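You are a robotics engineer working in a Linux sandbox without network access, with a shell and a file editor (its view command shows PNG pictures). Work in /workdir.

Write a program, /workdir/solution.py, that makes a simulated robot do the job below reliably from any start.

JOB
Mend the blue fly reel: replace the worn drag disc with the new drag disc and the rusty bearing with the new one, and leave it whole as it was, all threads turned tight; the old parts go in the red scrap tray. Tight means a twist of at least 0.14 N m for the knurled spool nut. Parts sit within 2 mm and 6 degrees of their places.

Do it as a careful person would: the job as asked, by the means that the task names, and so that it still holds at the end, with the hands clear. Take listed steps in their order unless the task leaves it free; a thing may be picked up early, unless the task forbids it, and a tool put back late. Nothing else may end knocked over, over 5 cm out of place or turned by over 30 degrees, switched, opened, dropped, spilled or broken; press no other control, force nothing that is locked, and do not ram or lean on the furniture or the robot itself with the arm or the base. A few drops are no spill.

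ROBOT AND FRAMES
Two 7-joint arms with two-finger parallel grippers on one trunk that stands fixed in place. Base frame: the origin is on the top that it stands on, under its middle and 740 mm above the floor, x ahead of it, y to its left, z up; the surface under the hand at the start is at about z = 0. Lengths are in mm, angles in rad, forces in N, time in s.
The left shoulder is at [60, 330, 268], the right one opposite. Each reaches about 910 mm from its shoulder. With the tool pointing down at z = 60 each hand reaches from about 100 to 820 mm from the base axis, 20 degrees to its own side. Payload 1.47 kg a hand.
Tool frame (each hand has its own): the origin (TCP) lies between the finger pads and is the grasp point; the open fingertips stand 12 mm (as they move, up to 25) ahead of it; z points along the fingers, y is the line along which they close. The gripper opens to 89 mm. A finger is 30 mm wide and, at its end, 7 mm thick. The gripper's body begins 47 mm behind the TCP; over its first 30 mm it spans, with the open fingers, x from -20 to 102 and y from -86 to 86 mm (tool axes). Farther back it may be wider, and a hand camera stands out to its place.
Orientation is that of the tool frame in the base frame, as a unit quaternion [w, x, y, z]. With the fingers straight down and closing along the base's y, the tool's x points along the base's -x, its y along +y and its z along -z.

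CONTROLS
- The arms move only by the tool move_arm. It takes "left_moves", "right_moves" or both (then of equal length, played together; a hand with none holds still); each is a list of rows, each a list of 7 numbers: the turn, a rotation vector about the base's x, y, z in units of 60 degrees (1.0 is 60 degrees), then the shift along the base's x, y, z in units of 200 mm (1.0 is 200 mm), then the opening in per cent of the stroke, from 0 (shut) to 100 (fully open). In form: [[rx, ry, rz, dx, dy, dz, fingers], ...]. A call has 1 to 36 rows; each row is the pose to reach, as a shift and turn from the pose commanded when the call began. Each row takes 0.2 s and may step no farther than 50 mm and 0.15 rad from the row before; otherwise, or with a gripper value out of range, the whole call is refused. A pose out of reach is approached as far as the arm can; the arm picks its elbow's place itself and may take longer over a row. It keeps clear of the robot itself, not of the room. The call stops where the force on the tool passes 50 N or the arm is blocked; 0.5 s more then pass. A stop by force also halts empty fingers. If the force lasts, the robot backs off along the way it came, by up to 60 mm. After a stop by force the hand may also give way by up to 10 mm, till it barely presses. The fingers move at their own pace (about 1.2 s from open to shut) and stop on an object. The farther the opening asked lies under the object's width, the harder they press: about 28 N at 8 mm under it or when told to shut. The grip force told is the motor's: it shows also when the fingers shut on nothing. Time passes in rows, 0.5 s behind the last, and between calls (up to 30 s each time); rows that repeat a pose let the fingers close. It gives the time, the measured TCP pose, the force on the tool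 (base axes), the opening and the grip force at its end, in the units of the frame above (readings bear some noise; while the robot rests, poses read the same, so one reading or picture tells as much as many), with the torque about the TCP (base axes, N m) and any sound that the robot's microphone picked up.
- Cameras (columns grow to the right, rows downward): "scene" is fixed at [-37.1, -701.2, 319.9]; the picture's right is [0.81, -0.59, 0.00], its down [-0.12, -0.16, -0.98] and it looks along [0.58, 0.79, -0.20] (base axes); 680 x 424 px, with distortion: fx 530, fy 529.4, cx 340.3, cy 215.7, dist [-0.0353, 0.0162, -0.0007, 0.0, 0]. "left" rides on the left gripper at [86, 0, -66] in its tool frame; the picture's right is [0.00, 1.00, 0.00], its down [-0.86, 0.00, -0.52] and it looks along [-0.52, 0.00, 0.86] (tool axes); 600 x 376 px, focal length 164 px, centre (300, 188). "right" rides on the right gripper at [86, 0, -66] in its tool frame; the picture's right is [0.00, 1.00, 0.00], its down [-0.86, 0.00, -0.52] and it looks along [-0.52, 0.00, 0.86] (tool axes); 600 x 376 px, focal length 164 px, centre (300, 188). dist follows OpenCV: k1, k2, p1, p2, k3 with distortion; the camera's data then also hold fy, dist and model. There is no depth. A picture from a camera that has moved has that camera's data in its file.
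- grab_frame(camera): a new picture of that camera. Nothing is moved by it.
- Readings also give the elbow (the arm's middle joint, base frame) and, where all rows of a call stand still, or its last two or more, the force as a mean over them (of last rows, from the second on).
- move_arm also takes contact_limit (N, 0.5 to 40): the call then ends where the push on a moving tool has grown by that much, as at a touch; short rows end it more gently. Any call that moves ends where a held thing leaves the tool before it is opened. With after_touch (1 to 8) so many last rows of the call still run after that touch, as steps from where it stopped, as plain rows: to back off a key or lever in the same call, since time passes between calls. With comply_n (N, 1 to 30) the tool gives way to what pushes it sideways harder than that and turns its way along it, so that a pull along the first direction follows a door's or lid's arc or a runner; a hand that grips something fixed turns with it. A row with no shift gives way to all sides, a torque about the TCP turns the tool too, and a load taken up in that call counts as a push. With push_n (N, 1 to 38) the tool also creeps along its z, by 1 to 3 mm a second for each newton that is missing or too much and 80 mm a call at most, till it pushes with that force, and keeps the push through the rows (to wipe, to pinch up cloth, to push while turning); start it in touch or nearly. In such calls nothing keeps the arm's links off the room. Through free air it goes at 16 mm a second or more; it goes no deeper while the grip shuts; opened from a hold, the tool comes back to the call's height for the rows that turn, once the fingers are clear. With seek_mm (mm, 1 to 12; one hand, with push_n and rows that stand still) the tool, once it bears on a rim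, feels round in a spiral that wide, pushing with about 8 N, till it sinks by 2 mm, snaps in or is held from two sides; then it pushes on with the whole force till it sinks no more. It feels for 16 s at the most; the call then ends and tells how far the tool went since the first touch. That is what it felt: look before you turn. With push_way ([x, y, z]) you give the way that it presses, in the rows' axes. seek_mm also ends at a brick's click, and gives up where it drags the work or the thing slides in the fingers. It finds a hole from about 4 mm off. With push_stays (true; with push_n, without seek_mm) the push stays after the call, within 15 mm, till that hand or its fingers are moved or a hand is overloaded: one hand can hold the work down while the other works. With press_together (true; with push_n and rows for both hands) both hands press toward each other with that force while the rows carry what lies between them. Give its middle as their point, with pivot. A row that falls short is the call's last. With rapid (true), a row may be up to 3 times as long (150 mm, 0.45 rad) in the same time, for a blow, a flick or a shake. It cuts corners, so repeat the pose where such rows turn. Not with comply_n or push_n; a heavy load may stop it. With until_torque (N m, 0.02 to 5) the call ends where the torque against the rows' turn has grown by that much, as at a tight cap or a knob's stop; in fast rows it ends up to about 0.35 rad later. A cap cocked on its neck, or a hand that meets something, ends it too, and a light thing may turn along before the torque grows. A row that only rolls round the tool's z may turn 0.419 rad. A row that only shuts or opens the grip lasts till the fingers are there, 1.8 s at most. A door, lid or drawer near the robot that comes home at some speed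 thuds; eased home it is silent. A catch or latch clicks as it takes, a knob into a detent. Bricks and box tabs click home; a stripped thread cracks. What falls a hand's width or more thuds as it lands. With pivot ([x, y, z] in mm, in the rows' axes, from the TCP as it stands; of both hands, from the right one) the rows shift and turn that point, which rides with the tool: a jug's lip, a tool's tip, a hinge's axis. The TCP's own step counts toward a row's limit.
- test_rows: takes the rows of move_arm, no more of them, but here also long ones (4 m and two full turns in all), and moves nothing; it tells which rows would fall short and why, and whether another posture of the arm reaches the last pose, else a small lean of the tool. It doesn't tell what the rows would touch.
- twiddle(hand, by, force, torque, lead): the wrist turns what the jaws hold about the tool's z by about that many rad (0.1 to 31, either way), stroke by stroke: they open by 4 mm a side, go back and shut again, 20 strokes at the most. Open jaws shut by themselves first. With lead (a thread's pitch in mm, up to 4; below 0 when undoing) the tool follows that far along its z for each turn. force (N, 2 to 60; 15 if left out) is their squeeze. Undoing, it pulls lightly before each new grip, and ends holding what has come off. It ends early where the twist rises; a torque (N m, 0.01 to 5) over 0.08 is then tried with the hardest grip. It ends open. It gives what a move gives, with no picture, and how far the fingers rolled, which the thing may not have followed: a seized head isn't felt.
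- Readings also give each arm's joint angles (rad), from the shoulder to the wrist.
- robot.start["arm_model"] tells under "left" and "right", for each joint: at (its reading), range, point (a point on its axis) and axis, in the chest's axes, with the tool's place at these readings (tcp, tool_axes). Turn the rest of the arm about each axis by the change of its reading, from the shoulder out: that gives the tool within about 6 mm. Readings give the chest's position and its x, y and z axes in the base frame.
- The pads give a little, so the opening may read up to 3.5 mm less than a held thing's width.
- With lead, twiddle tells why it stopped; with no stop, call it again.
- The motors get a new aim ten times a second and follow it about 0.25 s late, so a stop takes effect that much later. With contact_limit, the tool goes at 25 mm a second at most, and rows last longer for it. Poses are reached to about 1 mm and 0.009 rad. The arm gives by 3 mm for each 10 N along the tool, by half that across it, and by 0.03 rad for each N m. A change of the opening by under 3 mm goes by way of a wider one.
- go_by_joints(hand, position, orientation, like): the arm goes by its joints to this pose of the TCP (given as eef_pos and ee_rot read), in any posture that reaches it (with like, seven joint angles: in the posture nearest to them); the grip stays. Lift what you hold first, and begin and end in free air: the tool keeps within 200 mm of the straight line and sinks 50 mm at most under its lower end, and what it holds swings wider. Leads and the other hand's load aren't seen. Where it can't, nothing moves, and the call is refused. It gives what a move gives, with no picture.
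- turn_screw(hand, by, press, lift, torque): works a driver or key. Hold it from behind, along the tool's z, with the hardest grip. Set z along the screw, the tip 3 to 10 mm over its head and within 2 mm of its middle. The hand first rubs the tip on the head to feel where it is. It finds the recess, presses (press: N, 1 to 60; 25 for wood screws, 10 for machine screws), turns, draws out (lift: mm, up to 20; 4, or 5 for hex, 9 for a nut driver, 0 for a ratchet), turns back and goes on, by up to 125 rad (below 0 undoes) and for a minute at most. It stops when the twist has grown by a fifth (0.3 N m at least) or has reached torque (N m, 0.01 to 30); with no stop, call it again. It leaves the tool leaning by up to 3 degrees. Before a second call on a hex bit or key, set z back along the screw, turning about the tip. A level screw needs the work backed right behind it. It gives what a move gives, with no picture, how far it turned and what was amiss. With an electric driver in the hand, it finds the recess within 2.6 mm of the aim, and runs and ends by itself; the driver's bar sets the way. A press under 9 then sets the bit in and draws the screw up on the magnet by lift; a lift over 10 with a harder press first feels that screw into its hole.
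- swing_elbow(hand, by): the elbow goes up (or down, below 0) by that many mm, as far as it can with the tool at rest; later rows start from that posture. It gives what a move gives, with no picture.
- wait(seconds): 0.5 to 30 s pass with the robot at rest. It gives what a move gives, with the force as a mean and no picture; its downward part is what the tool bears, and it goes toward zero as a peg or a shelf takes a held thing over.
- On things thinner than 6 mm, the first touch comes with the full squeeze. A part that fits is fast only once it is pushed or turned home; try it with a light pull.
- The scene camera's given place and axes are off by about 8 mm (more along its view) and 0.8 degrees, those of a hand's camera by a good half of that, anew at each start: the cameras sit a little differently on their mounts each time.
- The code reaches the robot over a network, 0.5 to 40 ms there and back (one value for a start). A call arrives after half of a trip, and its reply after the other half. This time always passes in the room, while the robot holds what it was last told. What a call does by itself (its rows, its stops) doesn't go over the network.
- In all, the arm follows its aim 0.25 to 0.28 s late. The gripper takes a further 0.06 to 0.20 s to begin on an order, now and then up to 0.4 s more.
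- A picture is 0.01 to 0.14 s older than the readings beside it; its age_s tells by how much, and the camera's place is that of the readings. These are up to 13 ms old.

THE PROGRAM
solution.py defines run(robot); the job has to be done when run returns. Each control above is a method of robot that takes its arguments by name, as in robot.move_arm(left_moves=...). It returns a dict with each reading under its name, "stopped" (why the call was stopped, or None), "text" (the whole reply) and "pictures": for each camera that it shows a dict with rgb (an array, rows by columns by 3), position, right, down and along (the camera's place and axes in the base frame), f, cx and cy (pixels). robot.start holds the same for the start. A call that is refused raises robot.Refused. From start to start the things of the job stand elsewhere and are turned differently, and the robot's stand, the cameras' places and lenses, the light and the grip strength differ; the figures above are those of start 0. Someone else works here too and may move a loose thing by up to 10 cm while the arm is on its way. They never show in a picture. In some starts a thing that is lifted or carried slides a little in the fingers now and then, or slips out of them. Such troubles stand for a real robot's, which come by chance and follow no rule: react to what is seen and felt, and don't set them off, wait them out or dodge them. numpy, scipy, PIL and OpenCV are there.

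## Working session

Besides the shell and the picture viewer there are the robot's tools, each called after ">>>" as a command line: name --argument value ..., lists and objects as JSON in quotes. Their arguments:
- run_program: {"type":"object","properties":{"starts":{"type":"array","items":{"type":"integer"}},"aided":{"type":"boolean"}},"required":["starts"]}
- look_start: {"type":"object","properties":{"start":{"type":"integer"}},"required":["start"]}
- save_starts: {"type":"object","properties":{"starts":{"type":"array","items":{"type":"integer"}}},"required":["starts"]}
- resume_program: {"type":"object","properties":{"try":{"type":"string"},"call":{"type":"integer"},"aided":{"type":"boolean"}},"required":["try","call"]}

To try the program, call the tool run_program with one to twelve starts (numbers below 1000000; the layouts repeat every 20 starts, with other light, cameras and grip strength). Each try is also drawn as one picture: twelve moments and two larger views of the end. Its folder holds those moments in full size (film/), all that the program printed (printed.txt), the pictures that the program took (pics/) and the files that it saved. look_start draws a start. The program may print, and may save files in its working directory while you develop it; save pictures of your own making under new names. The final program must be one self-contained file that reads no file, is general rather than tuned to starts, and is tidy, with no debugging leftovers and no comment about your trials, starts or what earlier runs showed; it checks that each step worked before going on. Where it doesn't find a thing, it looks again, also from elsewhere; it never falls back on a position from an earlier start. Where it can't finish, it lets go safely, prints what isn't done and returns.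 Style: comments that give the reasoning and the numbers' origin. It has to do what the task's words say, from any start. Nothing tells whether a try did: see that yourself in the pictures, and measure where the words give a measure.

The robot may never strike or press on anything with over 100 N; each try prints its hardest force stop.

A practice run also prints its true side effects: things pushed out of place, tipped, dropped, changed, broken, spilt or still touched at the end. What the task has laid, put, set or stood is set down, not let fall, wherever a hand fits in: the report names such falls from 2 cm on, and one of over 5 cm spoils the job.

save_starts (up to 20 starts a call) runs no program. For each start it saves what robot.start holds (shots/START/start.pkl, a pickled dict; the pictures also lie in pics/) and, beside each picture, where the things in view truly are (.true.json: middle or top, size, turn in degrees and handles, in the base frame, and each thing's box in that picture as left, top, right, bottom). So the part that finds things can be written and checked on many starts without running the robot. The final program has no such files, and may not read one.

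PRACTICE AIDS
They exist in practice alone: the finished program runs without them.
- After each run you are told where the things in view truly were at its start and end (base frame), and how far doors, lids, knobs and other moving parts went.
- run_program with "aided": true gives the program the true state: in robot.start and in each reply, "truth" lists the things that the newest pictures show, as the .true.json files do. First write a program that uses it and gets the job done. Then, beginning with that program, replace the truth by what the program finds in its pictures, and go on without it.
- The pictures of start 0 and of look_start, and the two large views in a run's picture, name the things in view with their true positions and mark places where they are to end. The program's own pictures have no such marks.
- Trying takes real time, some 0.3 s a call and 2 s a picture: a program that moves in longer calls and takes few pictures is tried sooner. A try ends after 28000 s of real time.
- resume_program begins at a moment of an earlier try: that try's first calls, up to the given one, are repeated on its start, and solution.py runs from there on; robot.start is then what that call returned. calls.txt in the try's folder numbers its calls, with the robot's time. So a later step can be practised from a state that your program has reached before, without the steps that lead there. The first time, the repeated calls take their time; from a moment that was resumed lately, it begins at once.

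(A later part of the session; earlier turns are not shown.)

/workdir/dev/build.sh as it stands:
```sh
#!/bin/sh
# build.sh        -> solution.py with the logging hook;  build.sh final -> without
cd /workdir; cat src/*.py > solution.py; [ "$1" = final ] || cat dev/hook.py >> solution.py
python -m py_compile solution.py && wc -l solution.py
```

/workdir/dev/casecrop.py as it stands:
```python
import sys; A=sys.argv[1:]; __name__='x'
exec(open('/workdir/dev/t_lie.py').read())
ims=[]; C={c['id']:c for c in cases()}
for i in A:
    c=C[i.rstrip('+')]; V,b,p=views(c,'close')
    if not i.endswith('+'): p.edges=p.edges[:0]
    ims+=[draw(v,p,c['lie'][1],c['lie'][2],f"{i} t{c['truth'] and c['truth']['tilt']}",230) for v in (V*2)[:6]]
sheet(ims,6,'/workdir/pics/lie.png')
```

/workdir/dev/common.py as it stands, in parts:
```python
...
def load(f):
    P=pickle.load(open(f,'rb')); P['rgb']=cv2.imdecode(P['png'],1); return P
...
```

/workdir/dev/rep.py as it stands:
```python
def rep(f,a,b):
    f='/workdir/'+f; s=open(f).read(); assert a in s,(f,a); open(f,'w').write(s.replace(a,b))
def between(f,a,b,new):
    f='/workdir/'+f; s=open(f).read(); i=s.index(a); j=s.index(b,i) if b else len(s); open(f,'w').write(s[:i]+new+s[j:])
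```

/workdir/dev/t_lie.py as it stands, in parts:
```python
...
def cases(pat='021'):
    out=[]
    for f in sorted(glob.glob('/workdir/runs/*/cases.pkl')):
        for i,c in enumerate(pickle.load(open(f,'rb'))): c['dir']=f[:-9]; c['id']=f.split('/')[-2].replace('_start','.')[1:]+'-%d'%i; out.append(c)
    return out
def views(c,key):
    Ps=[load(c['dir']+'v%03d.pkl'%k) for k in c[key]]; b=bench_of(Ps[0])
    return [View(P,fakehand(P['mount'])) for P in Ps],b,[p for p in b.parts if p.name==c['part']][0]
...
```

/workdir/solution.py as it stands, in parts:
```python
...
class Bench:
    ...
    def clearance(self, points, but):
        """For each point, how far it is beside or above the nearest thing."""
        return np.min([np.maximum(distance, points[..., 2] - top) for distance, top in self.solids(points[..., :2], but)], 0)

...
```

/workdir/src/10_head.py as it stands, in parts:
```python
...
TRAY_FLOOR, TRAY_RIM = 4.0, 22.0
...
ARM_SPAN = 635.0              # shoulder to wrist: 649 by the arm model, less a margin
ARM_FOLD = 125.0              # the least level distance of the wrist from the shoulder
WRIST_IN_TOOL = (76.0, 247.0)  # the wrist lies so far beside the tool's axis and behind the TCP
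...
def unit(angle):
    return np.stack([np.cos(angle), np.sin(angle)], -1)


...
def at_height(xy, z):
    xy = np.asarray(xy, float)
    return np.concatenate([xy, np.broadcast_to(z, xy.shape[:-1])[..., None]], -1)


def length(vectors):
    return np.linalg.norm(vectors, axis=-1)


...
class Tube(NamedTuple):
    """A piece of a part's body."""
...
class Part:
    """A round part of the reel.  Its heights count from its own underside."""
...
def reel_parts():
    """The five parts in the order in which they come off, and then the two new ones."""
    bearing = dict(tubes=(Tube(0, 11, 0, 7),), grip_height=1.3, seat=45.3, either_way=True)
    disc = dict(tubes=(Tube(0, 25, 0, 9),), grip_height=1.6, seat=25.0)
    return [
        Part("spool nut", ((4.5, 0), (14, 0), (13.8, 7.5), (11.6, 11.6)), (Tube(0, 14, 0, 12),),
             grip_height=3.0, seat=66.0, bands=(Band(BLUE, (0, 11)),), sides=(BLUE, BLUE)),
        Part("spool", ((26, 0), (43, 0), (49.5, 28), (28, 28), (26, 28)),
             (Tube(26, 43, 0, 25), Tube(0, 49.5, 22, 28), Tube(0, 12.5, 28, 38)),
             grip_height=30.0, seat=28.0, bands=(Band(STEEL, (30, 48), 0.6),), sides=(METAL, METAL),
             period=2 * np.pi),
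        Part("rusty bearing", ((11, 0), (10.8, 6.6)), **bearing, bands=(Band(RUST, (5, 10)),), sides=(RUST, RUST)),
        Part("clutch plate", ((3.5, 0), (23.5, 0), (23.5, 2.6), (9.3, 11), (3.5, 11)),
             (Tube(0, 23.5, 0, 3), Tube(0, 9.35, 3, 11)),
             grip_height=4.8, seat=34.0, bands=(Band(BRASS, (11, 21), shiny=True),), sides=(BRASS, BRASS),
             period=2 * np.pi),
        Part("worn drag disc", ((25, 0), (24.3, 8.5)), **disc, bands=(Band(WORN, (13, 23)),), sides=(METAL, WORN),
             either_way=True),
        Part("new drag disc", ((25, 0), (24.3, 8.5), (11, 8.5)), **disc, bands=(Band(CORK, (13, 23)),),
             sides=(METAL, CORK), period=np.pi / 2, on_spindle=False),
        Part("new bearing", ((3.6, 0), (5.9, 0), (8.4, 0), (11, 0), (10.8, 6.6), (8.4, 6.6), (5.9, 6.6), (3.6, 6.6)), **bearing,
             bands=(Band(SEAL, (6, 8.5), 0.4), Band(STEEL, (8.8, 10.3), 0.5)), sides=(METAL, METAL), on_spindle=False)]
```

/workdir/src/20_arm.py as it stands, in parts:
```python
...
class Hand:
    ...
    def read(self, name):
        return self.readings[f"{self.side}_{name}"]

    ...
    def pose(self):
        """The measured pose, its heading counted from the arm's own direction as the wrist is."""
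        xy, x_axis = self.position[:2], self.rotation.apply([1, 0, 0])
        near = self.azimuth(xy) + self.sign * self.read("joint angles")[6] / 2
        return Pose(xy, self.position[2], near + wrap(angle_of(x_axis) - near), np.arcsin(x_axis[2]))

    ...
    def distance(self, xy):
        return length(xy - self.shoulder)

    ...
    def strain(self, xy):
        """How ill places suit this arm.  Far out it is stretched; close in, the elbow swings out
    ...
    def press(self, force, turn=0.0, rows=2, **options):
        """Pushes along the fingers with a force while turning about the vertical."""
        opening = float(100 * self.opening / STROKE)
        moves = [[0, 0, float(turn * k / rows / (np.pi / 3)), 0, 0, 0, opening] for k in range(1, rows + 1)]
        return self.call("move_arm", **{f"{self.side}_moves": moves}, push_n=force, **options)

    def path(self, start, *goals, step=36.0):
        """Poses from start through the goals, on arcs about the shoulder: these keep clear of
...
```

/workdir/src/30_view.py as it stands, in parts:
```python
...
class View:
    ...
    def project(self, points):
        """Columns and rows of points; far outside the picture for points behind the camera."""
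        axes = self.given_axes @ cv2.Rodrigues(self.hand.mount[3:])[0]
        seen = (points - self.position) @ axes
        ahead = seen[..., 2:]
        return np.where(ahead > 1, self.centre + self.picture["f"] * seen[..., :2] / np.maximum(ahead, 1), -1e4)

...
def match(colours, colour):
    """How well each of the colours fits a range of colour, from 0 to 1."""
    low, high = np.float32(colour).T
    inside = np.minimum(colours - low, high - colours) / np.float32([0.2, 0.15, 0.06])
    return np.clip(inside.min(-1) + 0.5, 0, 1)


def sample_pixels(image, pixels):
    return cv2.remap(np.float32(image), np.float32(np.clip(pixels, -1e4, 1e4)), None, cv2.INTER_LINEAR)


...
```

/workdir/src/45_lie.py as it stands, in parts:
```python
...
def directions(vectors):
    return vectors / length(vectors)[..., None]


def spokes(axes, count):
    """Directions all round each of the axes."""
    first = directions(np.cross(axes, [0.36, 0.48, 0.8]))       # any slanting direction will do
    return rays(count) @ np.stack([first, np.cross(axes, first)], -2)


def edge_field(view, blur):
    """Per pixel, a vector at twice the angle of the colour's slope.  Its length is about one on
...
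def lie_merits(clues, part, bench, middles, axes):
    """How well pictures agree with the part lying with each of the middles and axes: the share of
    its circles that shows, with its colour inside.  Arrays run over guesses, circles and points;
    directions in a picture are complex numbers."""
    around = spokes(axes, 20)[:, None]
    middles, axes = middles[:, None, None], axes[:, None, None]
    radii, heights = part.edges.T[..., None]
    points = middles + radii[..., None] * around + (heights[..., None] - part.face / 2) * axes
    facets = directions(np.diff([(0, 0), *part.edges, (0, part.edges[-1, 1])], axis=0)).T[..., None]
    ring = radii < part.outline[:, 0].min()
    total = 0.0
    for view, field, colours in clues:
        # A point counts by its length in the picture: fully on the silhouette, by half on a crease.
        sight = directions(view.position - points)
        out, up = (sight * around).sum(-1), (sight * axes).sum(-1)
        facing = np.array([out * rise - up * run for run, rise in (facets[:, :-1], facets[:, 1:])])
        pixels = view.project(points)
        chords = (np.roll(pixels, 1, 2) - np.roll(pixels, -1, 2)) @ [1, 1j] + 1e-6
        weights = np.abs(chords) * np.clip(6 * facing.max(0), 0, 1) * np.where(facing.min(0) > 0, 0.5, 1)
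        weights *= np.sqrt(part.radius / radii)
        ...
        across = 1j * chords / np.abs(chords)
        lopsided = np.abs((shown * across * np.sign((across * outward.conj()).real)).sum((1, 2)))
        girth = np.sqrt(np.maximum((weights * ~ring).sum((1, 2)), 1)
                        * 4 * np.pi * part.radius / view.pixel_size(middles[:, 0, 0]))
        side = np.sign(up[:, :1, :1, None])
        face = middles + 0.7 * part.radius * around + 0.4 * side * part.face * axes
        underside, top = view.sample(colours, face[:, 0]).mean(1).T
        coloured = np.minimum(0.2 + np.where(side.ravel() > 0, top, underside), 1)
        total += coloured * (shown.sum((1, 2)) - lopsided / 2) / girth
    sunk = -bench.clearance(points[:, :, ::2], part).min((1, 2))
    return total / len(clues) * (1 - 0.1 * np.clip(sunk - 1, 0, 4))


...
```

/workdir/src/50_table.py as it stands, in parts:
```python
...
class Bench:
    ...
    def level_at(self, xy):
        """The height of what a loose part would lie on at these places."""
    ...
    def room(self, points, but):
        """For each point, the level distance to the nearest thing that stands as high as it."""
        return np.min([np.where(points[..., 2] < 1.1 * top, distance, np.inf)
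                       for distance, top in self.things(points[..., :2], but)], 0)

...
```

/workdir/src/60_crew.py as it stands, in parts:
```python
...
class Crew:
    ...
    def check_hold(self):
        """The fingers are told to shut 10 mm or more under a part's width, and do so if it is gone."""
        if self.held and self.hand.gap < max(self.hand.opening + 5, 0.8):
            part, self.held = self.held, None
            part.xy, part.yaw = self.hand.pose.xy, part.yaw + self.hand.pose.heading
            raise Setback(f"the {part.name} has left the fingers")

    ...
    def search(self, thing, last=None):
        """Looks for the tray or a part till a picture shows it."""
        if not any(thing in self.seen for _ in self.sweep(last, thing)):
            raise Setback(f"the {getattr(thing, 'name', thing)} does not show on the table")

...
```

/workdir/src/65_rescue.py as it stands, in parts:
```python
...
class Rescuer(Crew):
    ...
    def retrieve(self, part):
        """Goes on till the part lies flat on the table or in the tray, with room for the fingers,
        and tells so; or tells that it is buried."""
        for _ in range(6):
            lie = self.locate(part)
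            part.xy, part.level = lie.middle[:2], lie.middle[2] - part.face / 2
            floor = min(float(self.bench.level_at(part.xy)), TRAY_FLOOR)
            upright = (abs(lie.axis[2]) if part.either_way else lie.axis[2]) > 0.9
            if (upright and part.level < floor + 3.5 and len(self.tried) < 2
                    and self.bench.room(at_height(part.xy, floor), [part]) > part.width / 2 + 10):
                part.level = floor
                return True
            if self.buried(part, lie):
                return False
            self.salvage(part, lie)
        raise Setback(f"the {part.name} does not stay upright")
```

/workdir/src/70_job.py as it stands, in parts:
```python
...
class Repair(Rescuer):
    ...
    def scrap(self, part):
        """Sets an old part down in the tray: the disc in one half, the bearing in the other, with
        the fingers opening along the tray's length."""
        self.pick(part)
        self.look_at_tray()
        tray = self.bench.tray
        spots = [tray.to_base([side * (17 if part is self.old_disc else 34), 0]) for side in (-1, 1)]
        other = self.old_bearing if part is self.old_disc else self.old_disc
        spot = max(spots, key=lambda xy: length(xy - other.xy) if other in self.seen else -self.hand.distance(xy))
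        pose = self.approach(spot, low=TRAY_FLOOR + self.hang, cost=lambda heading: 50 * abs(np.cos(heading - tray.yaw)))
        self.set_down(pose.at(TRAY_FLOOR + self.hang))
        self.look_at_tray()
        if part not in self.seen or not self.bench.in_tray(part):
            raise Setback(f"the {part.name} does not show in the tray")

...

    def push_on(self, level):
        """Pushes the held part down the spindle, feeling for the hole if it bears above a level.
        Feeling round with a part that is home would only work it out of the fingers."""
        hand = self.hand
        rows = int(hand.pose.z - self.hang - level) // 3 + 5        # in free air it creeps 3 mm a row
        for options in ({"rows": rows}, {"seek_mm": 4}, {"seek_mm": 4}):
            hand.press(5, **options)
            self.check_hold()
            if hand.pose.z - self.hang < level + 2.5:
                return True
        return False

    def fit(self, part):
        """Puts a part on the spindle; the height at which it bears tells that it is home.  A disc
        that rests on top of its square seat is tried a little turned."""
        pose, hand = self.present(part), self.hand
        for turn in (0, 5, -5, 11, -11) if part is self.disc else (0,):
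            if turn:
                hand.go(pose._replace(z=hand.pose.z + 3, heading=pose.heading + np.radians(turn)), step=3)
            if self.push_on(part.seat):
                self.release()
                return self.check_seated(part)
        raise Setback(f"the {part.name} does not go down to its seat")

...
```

View /workdir/pics/lie.png

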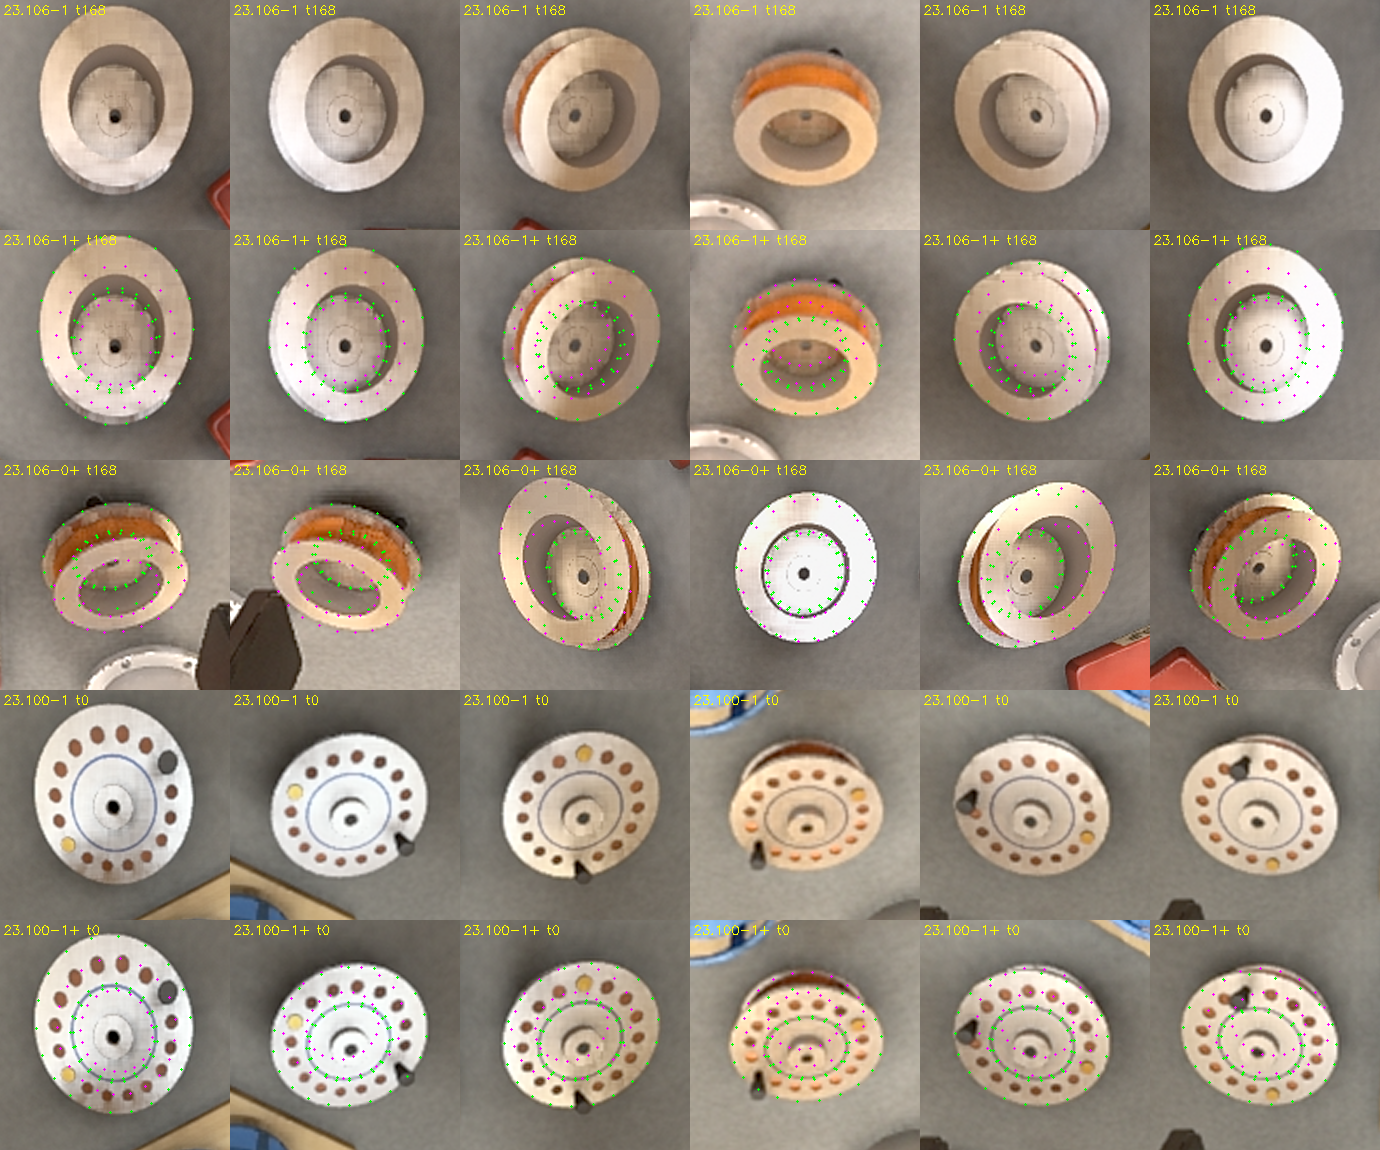

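```bash
cd /workdir; cat > dev/t_modes.py <<'E'
import sys; A=sys.argv[1:]; __name__='x'
exec(open('/workdir/dev/t_lie.py').read())
C={c['id']:c for c in cases()}
def climb(V,b,p,m,a):
    rng=np.random.default_rng(0)
    cols=[np.dstack([np.maximum(match(v.colours,s),v.glare)*~v.table for s in p.sides]) for v in V]
    for blur,s in ((1,2),(1,1.5),(.5,1),(.5,1),(0,.6),(0,.6),(0,.3),(0,.3),(0,.15)):
        cl=[(v,edge_field(v,blur),c) for v,c in zip(V,cols)]
        d,t=s*rng.normal(size=(2,200,3)); d[0]=t[0]=0
        M,X=m+d,directions(a+1.5*t/p.radius); r=lie_merits(cl,p,b,M,X); m,a=M[r.argmax()],X[r.argmax()]
    return '%.2f z%.1f t%.0f'%(r.max(),m[2],np.degrees(np.arccos(a[2])))
for i in A:
    c=C[i]; V,b,p=views(c,'close'); t=c['truth']; m=np.array(c['lie'][1]); s=1 if t['tilt']<90 else -1
    print(i,p.name,t['tilt'],'found',climb(V,b,p,m,c['lie'][2]),'| from truth',climb(V,b,p,np.array(t['centre'])-[0,0,s*(t['size'][2]-p.face)/2],np.array([0,0,1.*s])))
E
python dev/t_modes.py 23.106-1 23.106-2 23.100-1 22.81-4 22.80-5 23.118-0 23.118-1; python dev/casecrop.py 22.80-5 22.80-5+ 23.118-1 23.118-1+
```

```text
23.106-1 spool 168 found 0.68 z14.0 t1 | from truth 0.60 z31.4 t167
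23.106-2 spool 168 found 0.64 z14.3 t2 | from truth 0.62 z31.2 t166
23.100-1 spool 0 found 0.84 z14.5 t2 | from truth 0.83 z14.8 t1
22.81-4 new bearing 0 found 0.47 z17.7 t18 | from truth 0.48 z17.4 t16
22.80-5 new bearing 0 found 0.58 z5.0 t14 | from truth 0.58 z5.1 t13
23.118-0 new drag disc 0 found 0.97 z7.7 t9 | from truth 0.95 z7.5 t8
23.118-1 new drag disc 0 found 0.76 z6.9 t8 | from truth 0.74 z4.8 t4
```

View /workdir/pics/lie.png

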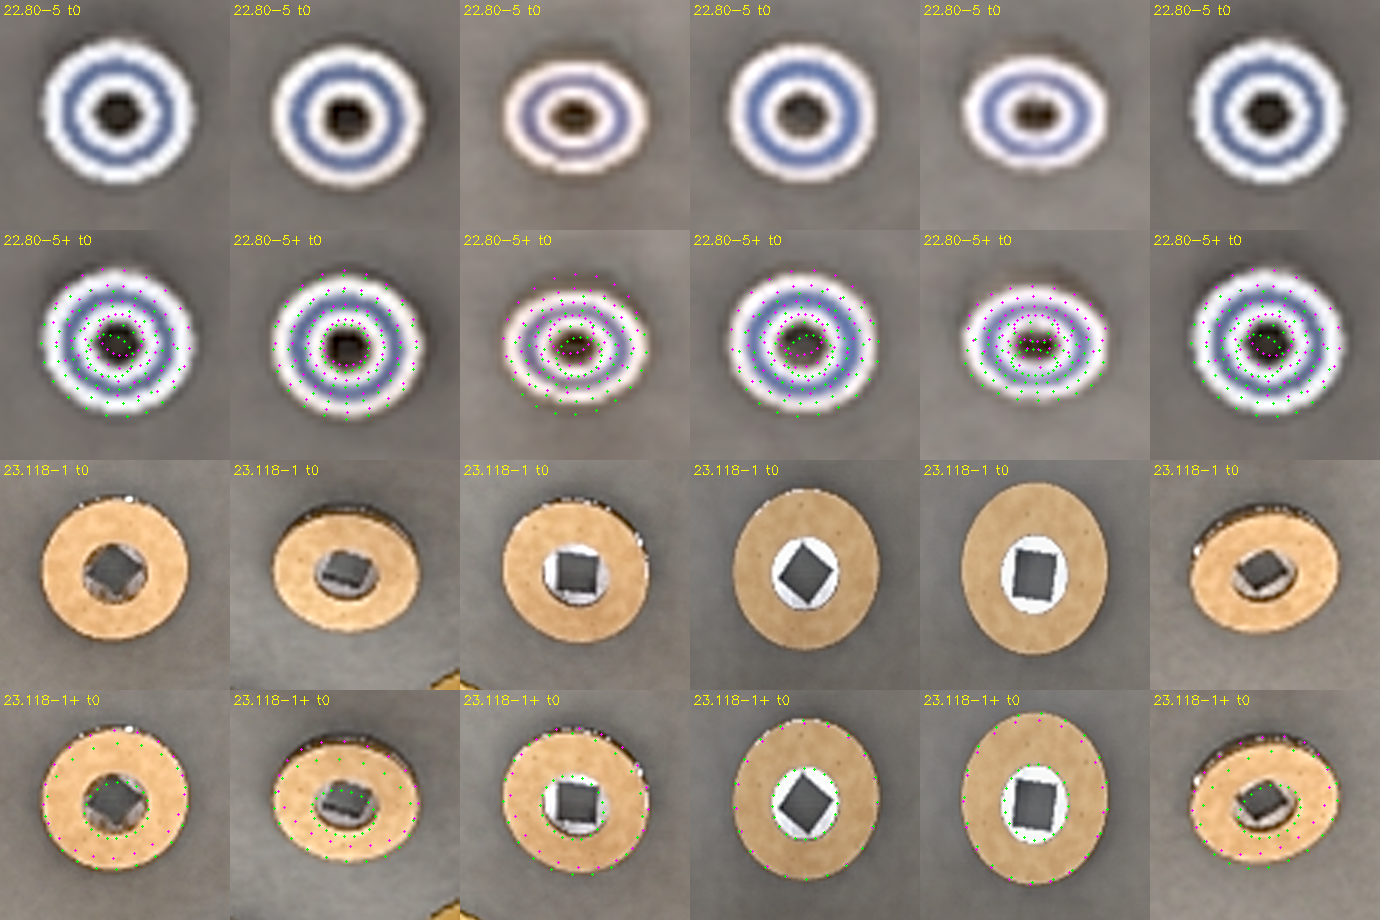

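```bash
cd /workdir; python - <<'E'
import sys; sys.path.insert(0,'/workdir/dev')
from rep import *
rep('src/10_head.py','((26, 0), (43, 0), (49.5, 28), (28, 28), (26, 28)),','((4, 24), (26, 24), (26, 0), (43, 0), (49.5, 28), (28, 28), (26, 28), (12.5, 38), (4, 38)),')
rep('src/45_lie.py','np.diff([(0, 0), *part.edges, (0, part.edges[-1, 1])], axis=0)','np.diff([part.edges[0] * [0, 1], *part.edges, part.edges[-1] * [0, 1]], axis=0)')
rep('dev/t_modes.py',"'found',climb(V,b,p,m,c['lie'][2])","'other',climb(V,b,p,np.array([*m[:2],14 if s<0 else 28]),np.array([0,0,-1.*s]))")
E
dev/build.sh; export OMP_NUM_THREADS=1; (python dev/t_modes.py 23.106-0 23.106-1 23.106-2 23.106-5 22.76-8 &  python dev/t_modes.py 23.100-1 23.100-2 23.107-0; wait)
```

```text
1814 solution.py
23.100-1 spool 0 other 0.34 z29.9 t164 | from truth 0.98 z14.7 t2
23.100-2 spool 0 other 0.37 z31.7 t168 | from truth 0.95 z14.8 t0
23.107-0 spool 0 other 0.39 z27.9 t169 | from truth 0.97 z14.8 t0
23.106-0 spool 168 other 0.35 z16.0 t4 | from truth 0.60 z28.2 t174
23.106-1 spool 168 other 0.64 z14.0 t1 | from truth 0.58 z32.2 t168
23.106-2 spool 168 other 0.58 z13.8 t1 | from truth 0.60 z30.9 t168
23.106-5 spool 168 other 0.58 z13.8 t1 | from truth 0.56 z31.8 t171
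22.76-8 spool 168 other 0.30 z20.9 t6 | from truth 0.51 z29.5 t173
```

```bash
cd /workdir; grep -n "!! present\|!! fit\|!! scrap\|!! pick" runs/023_start{100,102,103,118}/log.txt | cut -c1-150
```

```text
runs/023_start100/log.txt:299:[291 655] !! fit Setback('the spool does not go down to its seat')
runs/023_start100/log.txt:325:[315 685] !! present Setback('the spool has left the fingers')
runs/023_start100/log.txt:326:[315 685] !! fit Setback('the spool has left the fingers')
runs/023_start102/log.txt:263:[250 666] !! present Setback('the new bearing sits 10 mm off in the fingers')
runs/023_start102/log.txt:264:[250 666] !! fit Setback('the new bearing sits 10 mm off in the fingers')
runs/023_start103/log.txt:124:[118 436] !! scrap Setback('the left hand cannot get to [248. 333.]')
runs/023_start103/log.txt:224:[213 674] !! pick Setback('the fingers met something on their way down')
runs/023_start103/log.txt:225:[213 674] !! present Setback('the fingers met something on their way down')
runs/023_start103/log.txt:226:[213 674] !! fit Setback('the fingers met something on their way down')
runs/023_start103/log.txt:384:[375 970] !! present Setback('the new bearing sits 10 mm off in the fingers')
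runs/023_start103/log.txt:385:[375 970] !! fit Setback('the new bearing sits 10 mm off in the fingers')
runs/023_start118/log.txt:195:[185 484] !! pick Setback('the right hand cannot get to [  29. -135.]')
runs/023_start118/log.txt:196:[185 484] !! present Setback('the right hand cannot get to [  29. -135.]')
runs/023_start118/log.txt:197:[185 484] !! fit Setback('the right hand cannot get to [  29. -135.]')
```

```bash
cd /workdir; cat > dev/t_geo.py <<'E'
import sys; A=sys.argv[1:]; __name__='x'
exec(open('/workdir/dev/t_lie.py').read())
from scipy.optimize import minimize
C={c['id']:c for c in cases()}
V=[]
for i in A: v,b,p=views(C[i],'close'); V+=v
t=C[i]['truth']; print(t)
F=[edge_field(v,0.4) for v in V]
def circ(c,a,r):
    s=0
    for v,f in zip(V,F):
        px=v.project(c+r*spokes(a,60)); ch=(np.roll(px,1,0)-np.roll(px,-1,0))@[1,1j]
        sl=sample_pixels(f,px[None])[0]@[1,1j]; s+=np.clip(-(sl*ch.conj()/ch).real,0,1).mean()
    return s/len(V)
def ax(x): return directions(np.array([x[3]/40,x[4]/40,-1]))
bestr=None
for z in (40,44,48):
  for d in (-68,112):
    x0=[*t['centre'][:2],z,*(8*unit(np.radians(d))),43,26]
    r=minimize(lambda x:-circ(x[:3],ax(x),x[5])-circ(x[:3],ax(x),x[6]),x0,method='Nelder-Mead',options=dict(initial_simplex=np.vstack([x0,x0+2*np.eye(7)]),maxfev=700))
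    if bestr is None or r.fun<bestr.fun: bestr=r
x=bestr.x; print(bestr.fun,np.round(x,1),np.degrees(np.arccos(ax(x)[2])))
H=np.arange(-2,40,1.); Rr=np.arange(2,54,.5)
M=np.array([[circ(x[:3]+h*ax(x),ax(x),r) for r in Rr] for h in H])
pk=np.argwhere((M==ndimage.maximum_filter(M,5))&(M>0.25))
print([(Rr[j],H[i],round(M[i,j],2)) for i,j in pk])
E
OMP_NUM_THREADS=1 python dev/t_geo.py 23.106-0 23.106-1 | sed 's/np.float64//g'
```

```text
{'name': 'reel spool', 'centre': [107.0, 168.0, 17.0], 'size': [100.0, 100.0, 48.0], 'yaw': 107.0, 'tilt': 168, 'foot_top_z': [-19.0, 54.0]}
-1.7227874456896703 [103.6 172.   39.9   4.9  -6.7  45.3  28.8] 168.3227821874557
[((29.0), (0.0), (0.87)), ((45.5), (0.0), (0.83)), ((23.5), (6.0), (0.26)), ((26.5), (8.0), (0.3)), ((31.0), (16.0), (0.28)), ((43.5), (24.0), (0.25)), ((4.0), (25.0), (0.76)), ((29.0), (25.0), (0.41)), ((50.5), (26.0), (0.54)), ((33.0), (36.0), (0.28))]
```

```bash
cd /workdir; dev/sg 023_start100 278 292 190; dev/sg 023_start102 236 251 190;  dev/sg 023_start103 103 119 170; dev/sg 023_start103 206 213 190
```

```text
[278 620]   . l n3 contact=6 [211, 0.5, 56.3] h-90 F [-0.3, -0.3, -0.7] g 38.6  
[279 621]   . l n1 [211, 0.4, 56.4] h-90 F [0.2, 0.2, 0.7] g 38.6  
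[280 622]   . l n1 [211.1, -1.2, 55.6] h-90 F [0.1, 0.5, 1] g 38.6  
[281 623]   . l n1 [210.5, -0.6, 54.6] h-90 F [0.7, 0.3, -0.4] g 38.6  
[282 624]   . l n1 [210.4, -0.6, 54.5] h-90 F [-0.5, 0.8, 0.9] g 24.8  
[283 625]   . l n2 contact=20 [210.6, -1.3, 66.9] h-90 F [-0.8, 0.2, -1.1] g 24.8  
[285 626] PIC v035 present HELD true offset [-1.3, 0.3] dz -0.2 tilt 0 yaw -90.0
[287 630]   . l n15 [348.7, -0, 141.6] h-89 F [0.9, 0.2, -1.8] g 24.8  
[288 631]   . l n3 contact=4 [347.9, 0.1, 131.4] h-89 F [0.3, -0.8, -1.7] g 24.8  
[289 636]   . l n21 push_n=5 [348.4, -0.2, 88.2] h-89 F [0.9, 0.5, -1.2] g 24.8  
[290 642]   . l n2 push_n=5 seek_mm=4 [347.5, -0.7, 85.5] h-88 F [1.1, 0.2, 1] g 24.8  STOP 2: it sank and bears again, or is held from two sides the left went: [-1, -0.1, -0.1]
[291 655]   . l n2 push_n=5 seek_mm=4 [347.9, -0.2, 85.4] h-89 F [0.7, -1.2, -0.2] g 24.8  STOP 2: it sank and bears again, or is held from two sides the left went: [0.4, 0.5, -0.1]
[291 655] RECOVER left spool
[292 657]   . l n6 contact=20 [346.9, -0.3, 141.9] h-89 F [-0.5, -0.5, -1.3] g 24.8  
[292 657] LAY_ASIDE left
[236 618]   . go_by_joints r positio=3 orienta=4 like=7 [418.8, -296.8, 500] h5 F [0.2, -1, 0.6] g 30.1   head pan, tilt: [-0.171, 1.237]
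[237 620]   . l n1 [417.5, 297.6, 499.8] h-5 F [-0.3, -0.1, 0.2] g 36.5   head pan, tilt: [-0.171, 1.237]
[239 632]   . l n20 contact=6 [388.6, 39.7, 500.3] h-125 F [0.2, -0.6, -0.5] g 36.5   head pan, tilt: [-0.171, 1.237]
[240 652]   . l n18 contact=6 [337.3, -43.7, 112.4] h-165 F [0.2, -0.5, -0.2] g 36.5   head pan, tilt: [-0.171, 1.237]
[242 653]    sees spool nut [301, 40, 0] e[0.8, -0.7] | (unseen spool [220, 51, 24] t0) | worn drag disc [298, 183, 4] e[0.8, 0.3] | new bearing [343, -36, 0] e[-0.3, -0]
[243 654]   . l n1 [332.7, -38.4, 112.3] h-165 F [0, -0.5, -0.5] g 36.5   head pan, tilt: [-0.171, 1.237]
[244 658]   . l n15 contact=6 [333, -38.9, 40.7] h-165 F [0.5, -0.3, -0.5] g 36.5   head pan, tilt: [-0.171, 1.237]
[245 659]   . l n3 contact=6 [332.5, -39, 27.4] h-165 F [0.2, -0.2, 0.3] g 36.5   head pan, tilt: [-0.171, 1.237]
[246 660]   . l n1 [332.5, -38.5, 26.1] h-165 F [0.2, -0.6, 0.6] g 36.5   head pan, tilt: [-0.171, 1.237]
[247 661]   . l n1 [332.6, -38.6, 26.2] h-165 F [-0.7, -0.2, 0.4] g 21.5   head pan, tilt: [-0.171, 1.237]
[248 665]   . l n9 contact=20 [332.9, -38.6, 113.4] h-165 F [-0.7, 0.5, -0.4] g 21.5   head pan, tilt: [-0.171, 1.237]
[250 666] PIC v028 present HELD true offset [-10.5, 0.3] dz 0.1 tilt 0 yaw 154.0
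[250 666] RECOVER left new bearing
[250 666] LAY_ASIDE left
[103 416]   . l n5 [149.1, 1.2, 111.1] h-15 F [0.1, -0.8, 0.4] g 29.6  
[105 417]    sees spool nut [190, -140, 0] e[0.3, 0.6] | spool [259, 150, 0] e[-0.2, 0.6] | new drag disc [19, -104, 0] e[0.3, -1] | new bearing [58, -207, 0] e[0.8, -0.6
[106 419]   . l n1 [147.8, 0.3, 111] h-15 F [0.7, -0.6, -0.8] g 29.6  
[107 420]   . l n6 contact=6 [147, -1.4, 85.3] h-15 F [-0.7, -0.1, -0.5] g 29.6  
[108 421]   . l n1 [148.3, 0.5, 85.8] h-15 F [0.8, -0.3, -0.2] g 29.6  
[109 422]   . l n3 contact=6 [148.7, 0.2, 72.9] h-15 F [0.7, 0.5, 0.7] g 29.6  
[110 423]   . l n1 [147.4, -0.2, 72.7] h-15 F [0.2, 0.9, 0.5] g 29.6  
[111 424]   . l n1 [148.2, 0, 71.9] h-15 F [-1, -0.3, -0.5] g 29.6  
[112 425]   . l n1 [148.1, -0.5, 72.3] h-15 F [0.2, 0.6, 0.7] g 21.1  
[113 427]   . l n5 contact=20 [147, -1.4, 114.3] h-15 F [-0.1, 0.6, 0.5] g 21.1  
[115 432]   . l n20 [249.1, 192.6, 85.6] h-89 F [0.1, 0.3, -0.5] g 21.1  
[116 435]   . l n11 [277.3, 315.4, 61.8] h-150 F [0.3, 0.2, 0.6] g 21.1  
[118 436] PIC v012 look_at_tray HELD true offset [-0.5, 0.6] dz 0.2 tilt 1 yaw 135.0
[118 436]    sees tray [247, 299] e[-1.4, -1.1]
[118 436] RECOVER left rusty bearing
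[118 436] LAY_ASIDE left
[206 661]    sees spool nut [189, -141, 0] e[-0.9, 0.2] | new drag disc [19, -103, 0] e[-0.4, -0.1] | new bearing [57, -206, 0] e[-0.2, -0.3]
[206 661] TURN True 37.5 true 37.0
[208 666]   . r n7 contact=6 [19.5, -103.8, 111.8] h150 F [-0.2, -0.1, 0] g 63.7  
[210 668]    sees new drag disc [19, -103, 0] e[-0.1, -0.5]
[211 669]   . r n1 [23.9, -106.4, 111.9] h150 F [-0.5, 0.5, 0.5] g 63.7  
[212 673]   . r n15 contact=6 [22.4, -105.3, 38.6] h150 F [0.3, 0.3, 0.8] g 63.7  
[213 674]   . r n3 contact=6 [22.6, -105.3, 29] h150 F [-0.3, 0.7, 1.1] g 63.8  STOP 3: contact; the commanded pose now lies on the row's line, as far along as the tool got
[213 674] !! pick Setback('the fingers met something on their way down')
[213 674] RECOVER right new drag disc
```

```bash
cd /workdir; dev/sg 023_start118 168 185 190;  dev/sg 023_start100 293 300 150; python - <<'E'
import re,glob
import collections
out=collections.defaultdict(list)
for f in sorted(glob.glob('/workdir/runs/023*/log.txt')):
    L=open(f).read().split('\n'); part=None; zg=None; last=None; n=0
    for i,l in enumerate(L):
        m=re.search(r'\] FIT \w+ (.*)',l)
        if m: part=m[1]; n=0
        if 'push_n=5' in l: last=float(re.search(r'\[[-\d.]+, [-\d.]+, ([-\d.]+)\] h',l)[1]); n+=1
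        if 'contact=20' in l and n==0 and ' h' in L[i-1]:
            m=re.search(r'\[[-\d.]+, [-\d.]+, ([-\d.]+)\] h',L[i-1])
            if m and float(m[1])<70: zg=float(m[1])
        if 'SEATED' in l and 'nut' not in l.split('likeness')[0]:
            out[part].append('%.1f/%d'%(last-zg-{'new drag disc':25,'clutch plate':34,'new bearing':45.3,'spool':28}[part],n))
for k,v in out.items(): print(k,*v)
E
```

```text
[168 469]    sees rusty bearing [296, 318, 4] e[-0.2, 0.9] | worn drag disc [304, 369, 4] e[-0.1, 1.6] | tray [299, 351] e[1.1, 0.6]
[168 469] STEP new drag disc cpu 27
[168 469] PICK left new drag disc
[168 469] REST left
[170 473]   . l n14 [416.8, 296.5, 500.5] h-5 F [-0.7, -0.6, -0.8] g 58.1  
[171 474]   . r n1 [417.3, -297.7, 500.3] h5 F [-0.1, -0.1, -0.4] g 63.7  
[171 474] MEASURE_TURN right new drag disc
[173 479]   . r n20 [-39.7, -152.3, 464.1] h15 F [-0.2, -0.5, -0.1] g 63.7  
[174 483]   . r n11 [-38.2, -154.7, 111.7] h15 F [0.1, -0.4, -0.6] g 63.7  
[176 484]    sees (unseen spool nut [160, -80, 6] t0) | new drag disc [29, -135, 0] e[-0.5, -0.1]
[176 484] TURN True 2.2 true 3.0
     test x9 meet the robot's body;  no clear posture
[185 484] !! pick Setback('the right hand cannot get to [  29. -135.]')
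[185 484] RECOVER right new drag disc
[185 484] RETRIEVE right new drag disc
[185 484] REST right
[294 661]   . l n15 [208.3, 1.1, 64.3] h-90 F [-1, 0.5, -0.6] g 24.8  
[295 662]   . l n1 contact=4 [209.5, 0.1, 60.3] h-90 F [0.2, -0.7, -2.1] g 24.8  
[296 663]   . l n18 contact=3 [210.1, -0.4, 57.6] h-90 F [0.1, 0.1, 0.8] g 24.8  STOP 5: contact; the commanded pose now lies on the row's line, as fa
[297 666]   . l n1 [210.2, -0.6, 57.6] h-90 F [0.2, 0.4, -0.4] g 33.4  
[298 668]   . l n6 contact=20 [210, -0.6, 111.6] h-90 F [0.4, 0.3, 0.5] g 33.4  
[298 668] PICK left spool
[299 669]   . l n1 [210.1, -0.9, 111.9] h-90 F [0, 0.4, -1] g 39.3  
new drag disc -0.2/2 -0.2/2 -0.1/2 -0.1/2 -0.1/2 -0.1/2 0.3/2 0.3/2 0.0/2 0.0/2 0.3/2 0.3/2 -1.2/2 -1.2/2 1.0/1 1.0/1 -0.6/2 -0.6/2 0.6/1 0.6/1 0.0/2 0.0/2 -0.3/2 -0.3/2
clutch plate -0.4/2 -0.4/2 -0.0/2 -0.0/2 -0.3/2 -0.3/2 0.6/2 0.6/2 0.1/2 0.1/2 -0.3/2 -0.3/2 -0.1/2 -0.1/2 0.1/1 0.1/1 -0.2/2 -0.2/2 1.0/1 1.0/1 -0.5/2 -0.5/2 0.0/2 0.0/2
new bearing -0.2/2 -0.2/2 -0.7/2 -0.7/2 0.0/2 0.0/2 2.0/1 2.0/1 -0.7/2 -0.7/2 -0.1/2 -0.1/2 -1.2/2 -1.2/2 1.0/1 1.0/1 -0.3/2 -0.3/2 0.0/1 0.0/1 1.8/1 1.8/1 0.6/1 0.6/1
spool -0.6/2 -0.6/2 2.1/2 2.1/2 -0.8/2 -0.8/2 -0.3/2 -0.3/2 -0.2/2 -0.2/2 -0.4/2 -0.4/2 -0.2/2 -0.2/2 -0.4/2 -0.4/2 1.1/1 1.1/1 -0.3/2 -0.3/2 -0.3/2 -0.3/2
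```

```bash
cd /workdir; python - <<'E'
import sys; sys.path.insert(0,'/workdir/dev')
from rep import *
between('src/10_head.py','        Part("spool", (','             grip_height=30.0','''        Part("spool", ((4, 25), (29, 25), (29, 0), (45, 0), (49.5, 28), (28, 28), (26, 28), (12.5, 38), (4, 38)),
             (Tube(29, 45, 0, 25), Tube(0, 49.5, 23, 28), Tube(0, 12.5, 28, 38)),
''')
rep('src/10_head.py','ARM_FOLD = 125.0','ARM_FOLD = 110.0')
between('src/70_job.py','    def push_on','    def fit(','''    def push_on(self, level):
        """Pushes the held part down the spindle, feeling for the hole if it bears above a level.
        Feeling round with a part that is home would only work it out of the fingers.  It may have
        slid in them by a few mm, while any step that it could catch on is 9 mm high or more."""
        hand = self.hand
        rows = int(hand.pose.z - self.hang - level) // 3 + 5        # in free air it creeps 3 mm a row
        for options, slack in (({"rows": rows}, 2.5), ({"seek_mm": 4}, 4.5), ({"seek_mm": 4}, 5.5)):
            hand.press(5, **options)
            self.check_hold()
            if hand.pose.z - self.hang < level + slack:
                return True
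        return False

''')
between('src/65_rescue.py','            floor = min(float','                part.level = floor','''            floor = min(float(self.bench.level_at(part.xy)), TRAY_FLOOR)
            upright = (abs(lie.axis[2]) if part.either_way else lie.axis[2]) > 0.9
            flat = upright and part.level - part.radius * length(lie.axis[:2]) < floor + 3.5
            free = self.bench.room(at_height(part.xy, floor), [part]) > max(part.width / 2 + 10, part.radius)
            if flat and free and len(self.tried) < 2:
''')
rep('src/70_job.py',"if other in self.seen else -self.hand.distance(xy))","if other in self.seen else -self.hand.strain(xy))")
rep('dev/t_modes.py',"np.array([*m[:2],14 if s<0 else 28]),np.array([0,0,-1.*s]))","np.array([*m[:2],14 if s<0 else 28]),np.array([0,0,-1.*s])) if p.name=='spool' else climb(V,b,p,m,-c['lie'][2])")
E
dev/build.sh; export OMP_NUM_THREADS=1; (python dev/t_modes.py 23.106-0 23.106-1 23.106-2 23.106-5 22.76-8 &  python dev/t_modes.py 23.100-1 23.100-2 23.107-0; wait); python - <<'E'
import pickle,glob
print(*[f.split('/')[-2].replace('_start','.')[1:]+'-%d'%i+'(%d)'%x['truth']['tilt'] for f in sorted(glob.glob('/workdir/runs/*/cases.pkl')) for i,x in enumerate(pickle.load(open(f,'rb'))) if len(x['close'])>3 and x['part']=='spool nut' and x['truth']])
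E
```

```text
1816 solution.py
23.100-1 spool 0 other 0.33 z31.6 t167 | from truth 1.02 z14.5 t2
23.100-2 spool 0 other 0.40 z25.2 t177 | from truth 0.99 z14.4 t0
23.107-0 spool 0 other 0.41 z23.6 t179 | from truth 1.04 z14.4 t0
23.106-0 spool 168 other 0.36 z15.9 t4 | from truth 1.20 z26.3 t169
23.106-1 spool 168 other 0.69 z14.1 t1 | from truth 1.24 z27.0 t167
23.106-2 spool 168 other 0.64 z14.2 t1 | from truth 1.23 z27.3 t167
23.106-5 spool 168 other 0.61 z14.5 t2 | from truth 1.24 z27.1 t168
22.76-8 spool 168 other 0.34 z21.5 t7 | from truth 0.98 z26.2 t167
22.73-27(0) 22.73-28(0) 22.76-0(180) 22.76-1(180) 22.76-2(180) 22.76-3(90) 22.76-4(0) 22.80-22(0) 22.80-23(0) 22.81-10(180) 22.81-11(180) 22.81-12(180) 22.81-13(180) 22.81-14(90) 22.81-15(0) 22.84-15(114) 22.84-17(114) 22.84-19(114) 22.84-23(114) 22.84-25(114) 22.84-28(114) 22.84-33(180) 22.84-34(90) 22.84-35(0)
```

```bash
cd /workdir; export OMP_NUM_THREADS=1; (python dev/t_modes.py 22.73-27 22.76-0 22.76-4 22.80-22 22.81-10 &  python dev/t_modes.py 22.81-12 22.81-14 22.81-15 22.84-33 22.84-35; wait);  timeout 500 python dev/t_lie.py 100 spool; dev/rl 022.84 | sed -n '/DROP spool nut/,$p' | cut -c1-130 | head -30; python dev/casecrop.py 22.84-15 22.84-17 22.84-25
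```

```text
22.81-12 spool nut 180 other 0.54 z8.0 t7 | from truth 0.78 z4.8 t180
22.81-14 spool nut 90 other 0.36 z12.8 t97 | from truth 0.25 z8.5 t166
22.81-15 spool nut 0 other 0.47 z2.6 t180 | from truth 0.67 z5.1 t1
22.84-33 spool nut 180 other 0.66 z7.9 t6 | from truth 0.88 z4.8 t180
22.84-35 spool nut 0 other 0.47 z3.0 t180 | from truth 0.74 z5.5 t3
22.73-27 spool nut 0 other 0.50 z14.5 t180 | from truth 0.59 z17.3 t8
22.76-0 spool nut 180 other 0.62 z7.4 t5 | from truth 0.91 z4.9 t179
22.76-4 spool nut 0 other 0.42 z2.5 t180 | from truth 0.67 z5.0 t1
22.80-22 spool nut 0 other 0.44 z14.0 t180 | from truth 0.54 z17.0 t5
22.81-10 spool nut 180 other 0.37 z19.5 t9 | from truth 0.49 z16.3 t176
spool 31 ok share 0.25..1.09 e 0.9 dt 0.6 | bad 0
time 13.2
919 DROP spool nut at d=14 ('-> d=56',[318,52,26],[5,46],'tilt',114)
946  L 15 n6 m 0.12 [318,52.7,25.5] tilt 111 dir -116 TRUE [318,52,26] t114 err 0.8
950  L 16 n1 m 0.60 [321.9,54.2,23.5] tilt 97 dir -111 TRUE [318,52,26] t114 err 5.1
973  L 17 n5 m 0.22 [318.1,52,24.7] tilt 111 dir -115 TRUE [318,52,26] t114 err 1.4
978  L 18 n1 m 0.49 [353.4,-1.2,67.4] tilt 85 dir 1 TRUE [318,52,26] t114 err 76.2
1000  L 19 n5 m 0.12 [354.5,-6.2,61.4] tilt 96 dir -180 TRUE [318,52,26] t114 err 77.2
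1005  L 20 n1 m 0.42 [462.6,-281.3,86.5] tilt 68 dir 60 TRUE [318,52,26] t114 err 368.2
1020  L 21 n3 m 0.12 [460.3,-295.6,72.8] tilt 57 dir 113 TRUE [318,52,26] t114 err 378.4
1024  L 22 n1 m 0.58 [321.7,-58.3,58.7] tilt 111 dir -67 TRUE [318,52,26] t114 err 115.2
1046  L 23 n5 m 0.12 [352.4,-16.9,61.1] tilt 109 dir 177 TRUE [318,52,26] t114 err 84.5
1051  L 24 n1 m 0.45 [349.9,47.4,65.3] tilt 154 dir 82 TRUE [318,52,26] t114 err 50.7
1074  L 25 n5 m 0.24 [319.3,53.8,24.4] tilt 75 dir 64 TRUE [318,52,26] t114 err 2.9
1080  L 26 n1 m 0.10 [495.2,-384.6,47.3] tilt 65 dir 92 TRUE [318,52,26] t114 err 471.5
1087  L 27 n1 m 0.45 [243.2,-12.4,24.6] tilt 96 dir 6 TRUE [318,52,26] t114 err 98.6
1114  L 28 n6 m 0.10 [260.1,18.9,24.1] tilt 111 dir 155 TRUE [318,52,26] t114 err 66.8
1118  L 29 n1 m 0.29 [286,60.3,48] tilt 64 dir -61 TRUE [318,52,26] t114 err 39.6
1122  L 30 n1 m 0.54 [526.4,72.8,14.3] tilt 101 dir -14 TRUE [318,52,26] t114 err 210
1133  L 31 n2 m 0.05 [492.1,70,15.5] tilt 110 dir 89 TRUE [318,52,26] t114 err 175.4
1141  L 32 n1 m 0.14 [375.5,249.9,27.5] tilt 135 dir 87 TRUE [318,52,26] t114 err 206.2
1144 GRIP #0 m 167 (best 167) [323.3,62.1,39.5] h64 rel 110 lean 0 -> 66 w28 clear 3.2
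1182  L 33 n4 m 0.83 [367.5,-139.8,4.9] tilt 179 dir 108 TRUE [368,-140,6] t180 err 1.4
1185 GRIP #0 m 99 (best 99) [353.1,-144.6,24.6] h18 rel 77 lean 66 -> -26 w28 clear 0.8
1225  L 34 n6 m 0.45 [301,-120,13.1] tilt 90 dir 86 TRUE [301,-120,14] t90 err 0.9
1228 GRIP #0 m 168 (best 168) [301.2,-116.6,31.8] h86 rel 148 lean -10 -> 66 w28 clear 5
1263  L 35 n4 m 0.73 [366.8,-136.7,5.6] tilt 1 dir 162 TRUE [367,-136,6] t0 err 0.8
```

View /workdir/pics/lie.png

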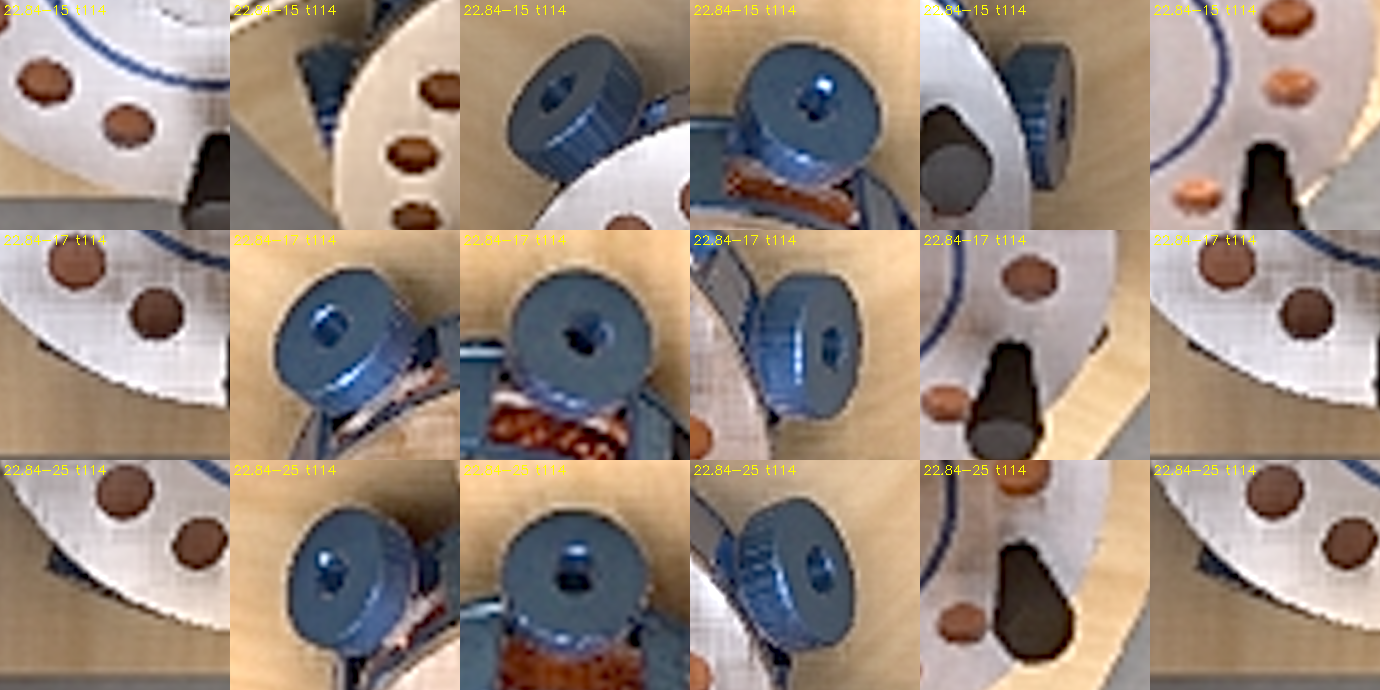

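```bash
cd /workdir; python - <<'E'
import sys; sys.path.insert(0,'/workdir/dev')
from rep import *
rep('src/45_lie.py','''    total = 0.0
''','''    total = witnesses = 0.0
''')
rep('src/45_lie.py','''        total += coloured * (shown.sum((1, 2)) - lopsided / 2) / girth
''','''        unhidden = bench.clearance(middles[:, 0] + sight[:, 0, :1] * [[25], [45]], part).min(1) > -2
        total += unhidden * coloured * (shown.sum((1, 2)) - lopsided / 2) / girth
        witnesses += unhidden
''')
rep('src/45_lie.py','return total / len(clues) * (','return total / np.maximum(witnesses, 0.65 * len(clues)) * (')
E
dev/build.sh; export OMP_NUM_THREADS=1; timeout 560 python dev/t_lie.py 100 22.84-15 22.84-17 22.84-19 22.84-25 22.84-28 rustybearing | cut -c1-250; dev/build.sh; (echo '_FIRST=[0,0,1,2,2,3,4,5,6,7,7,8]; _PER=1; _RANGE=(5,75)'; cat dev/inject.py) >> solution.py
```

```text
1818 solution.py
rusty bearing 19 ok share 0.31..0.41 e 1.3 dt 2.2 | bad 0
spool nut 3 ok share 0.19..0.35 e 1.1 dt 2.9 | bad 2 22.84-28(t114 s0.14 e68/10) 22.84-19(t114 s0.29 e4/15)
time 6.2
1818 solution.py
```

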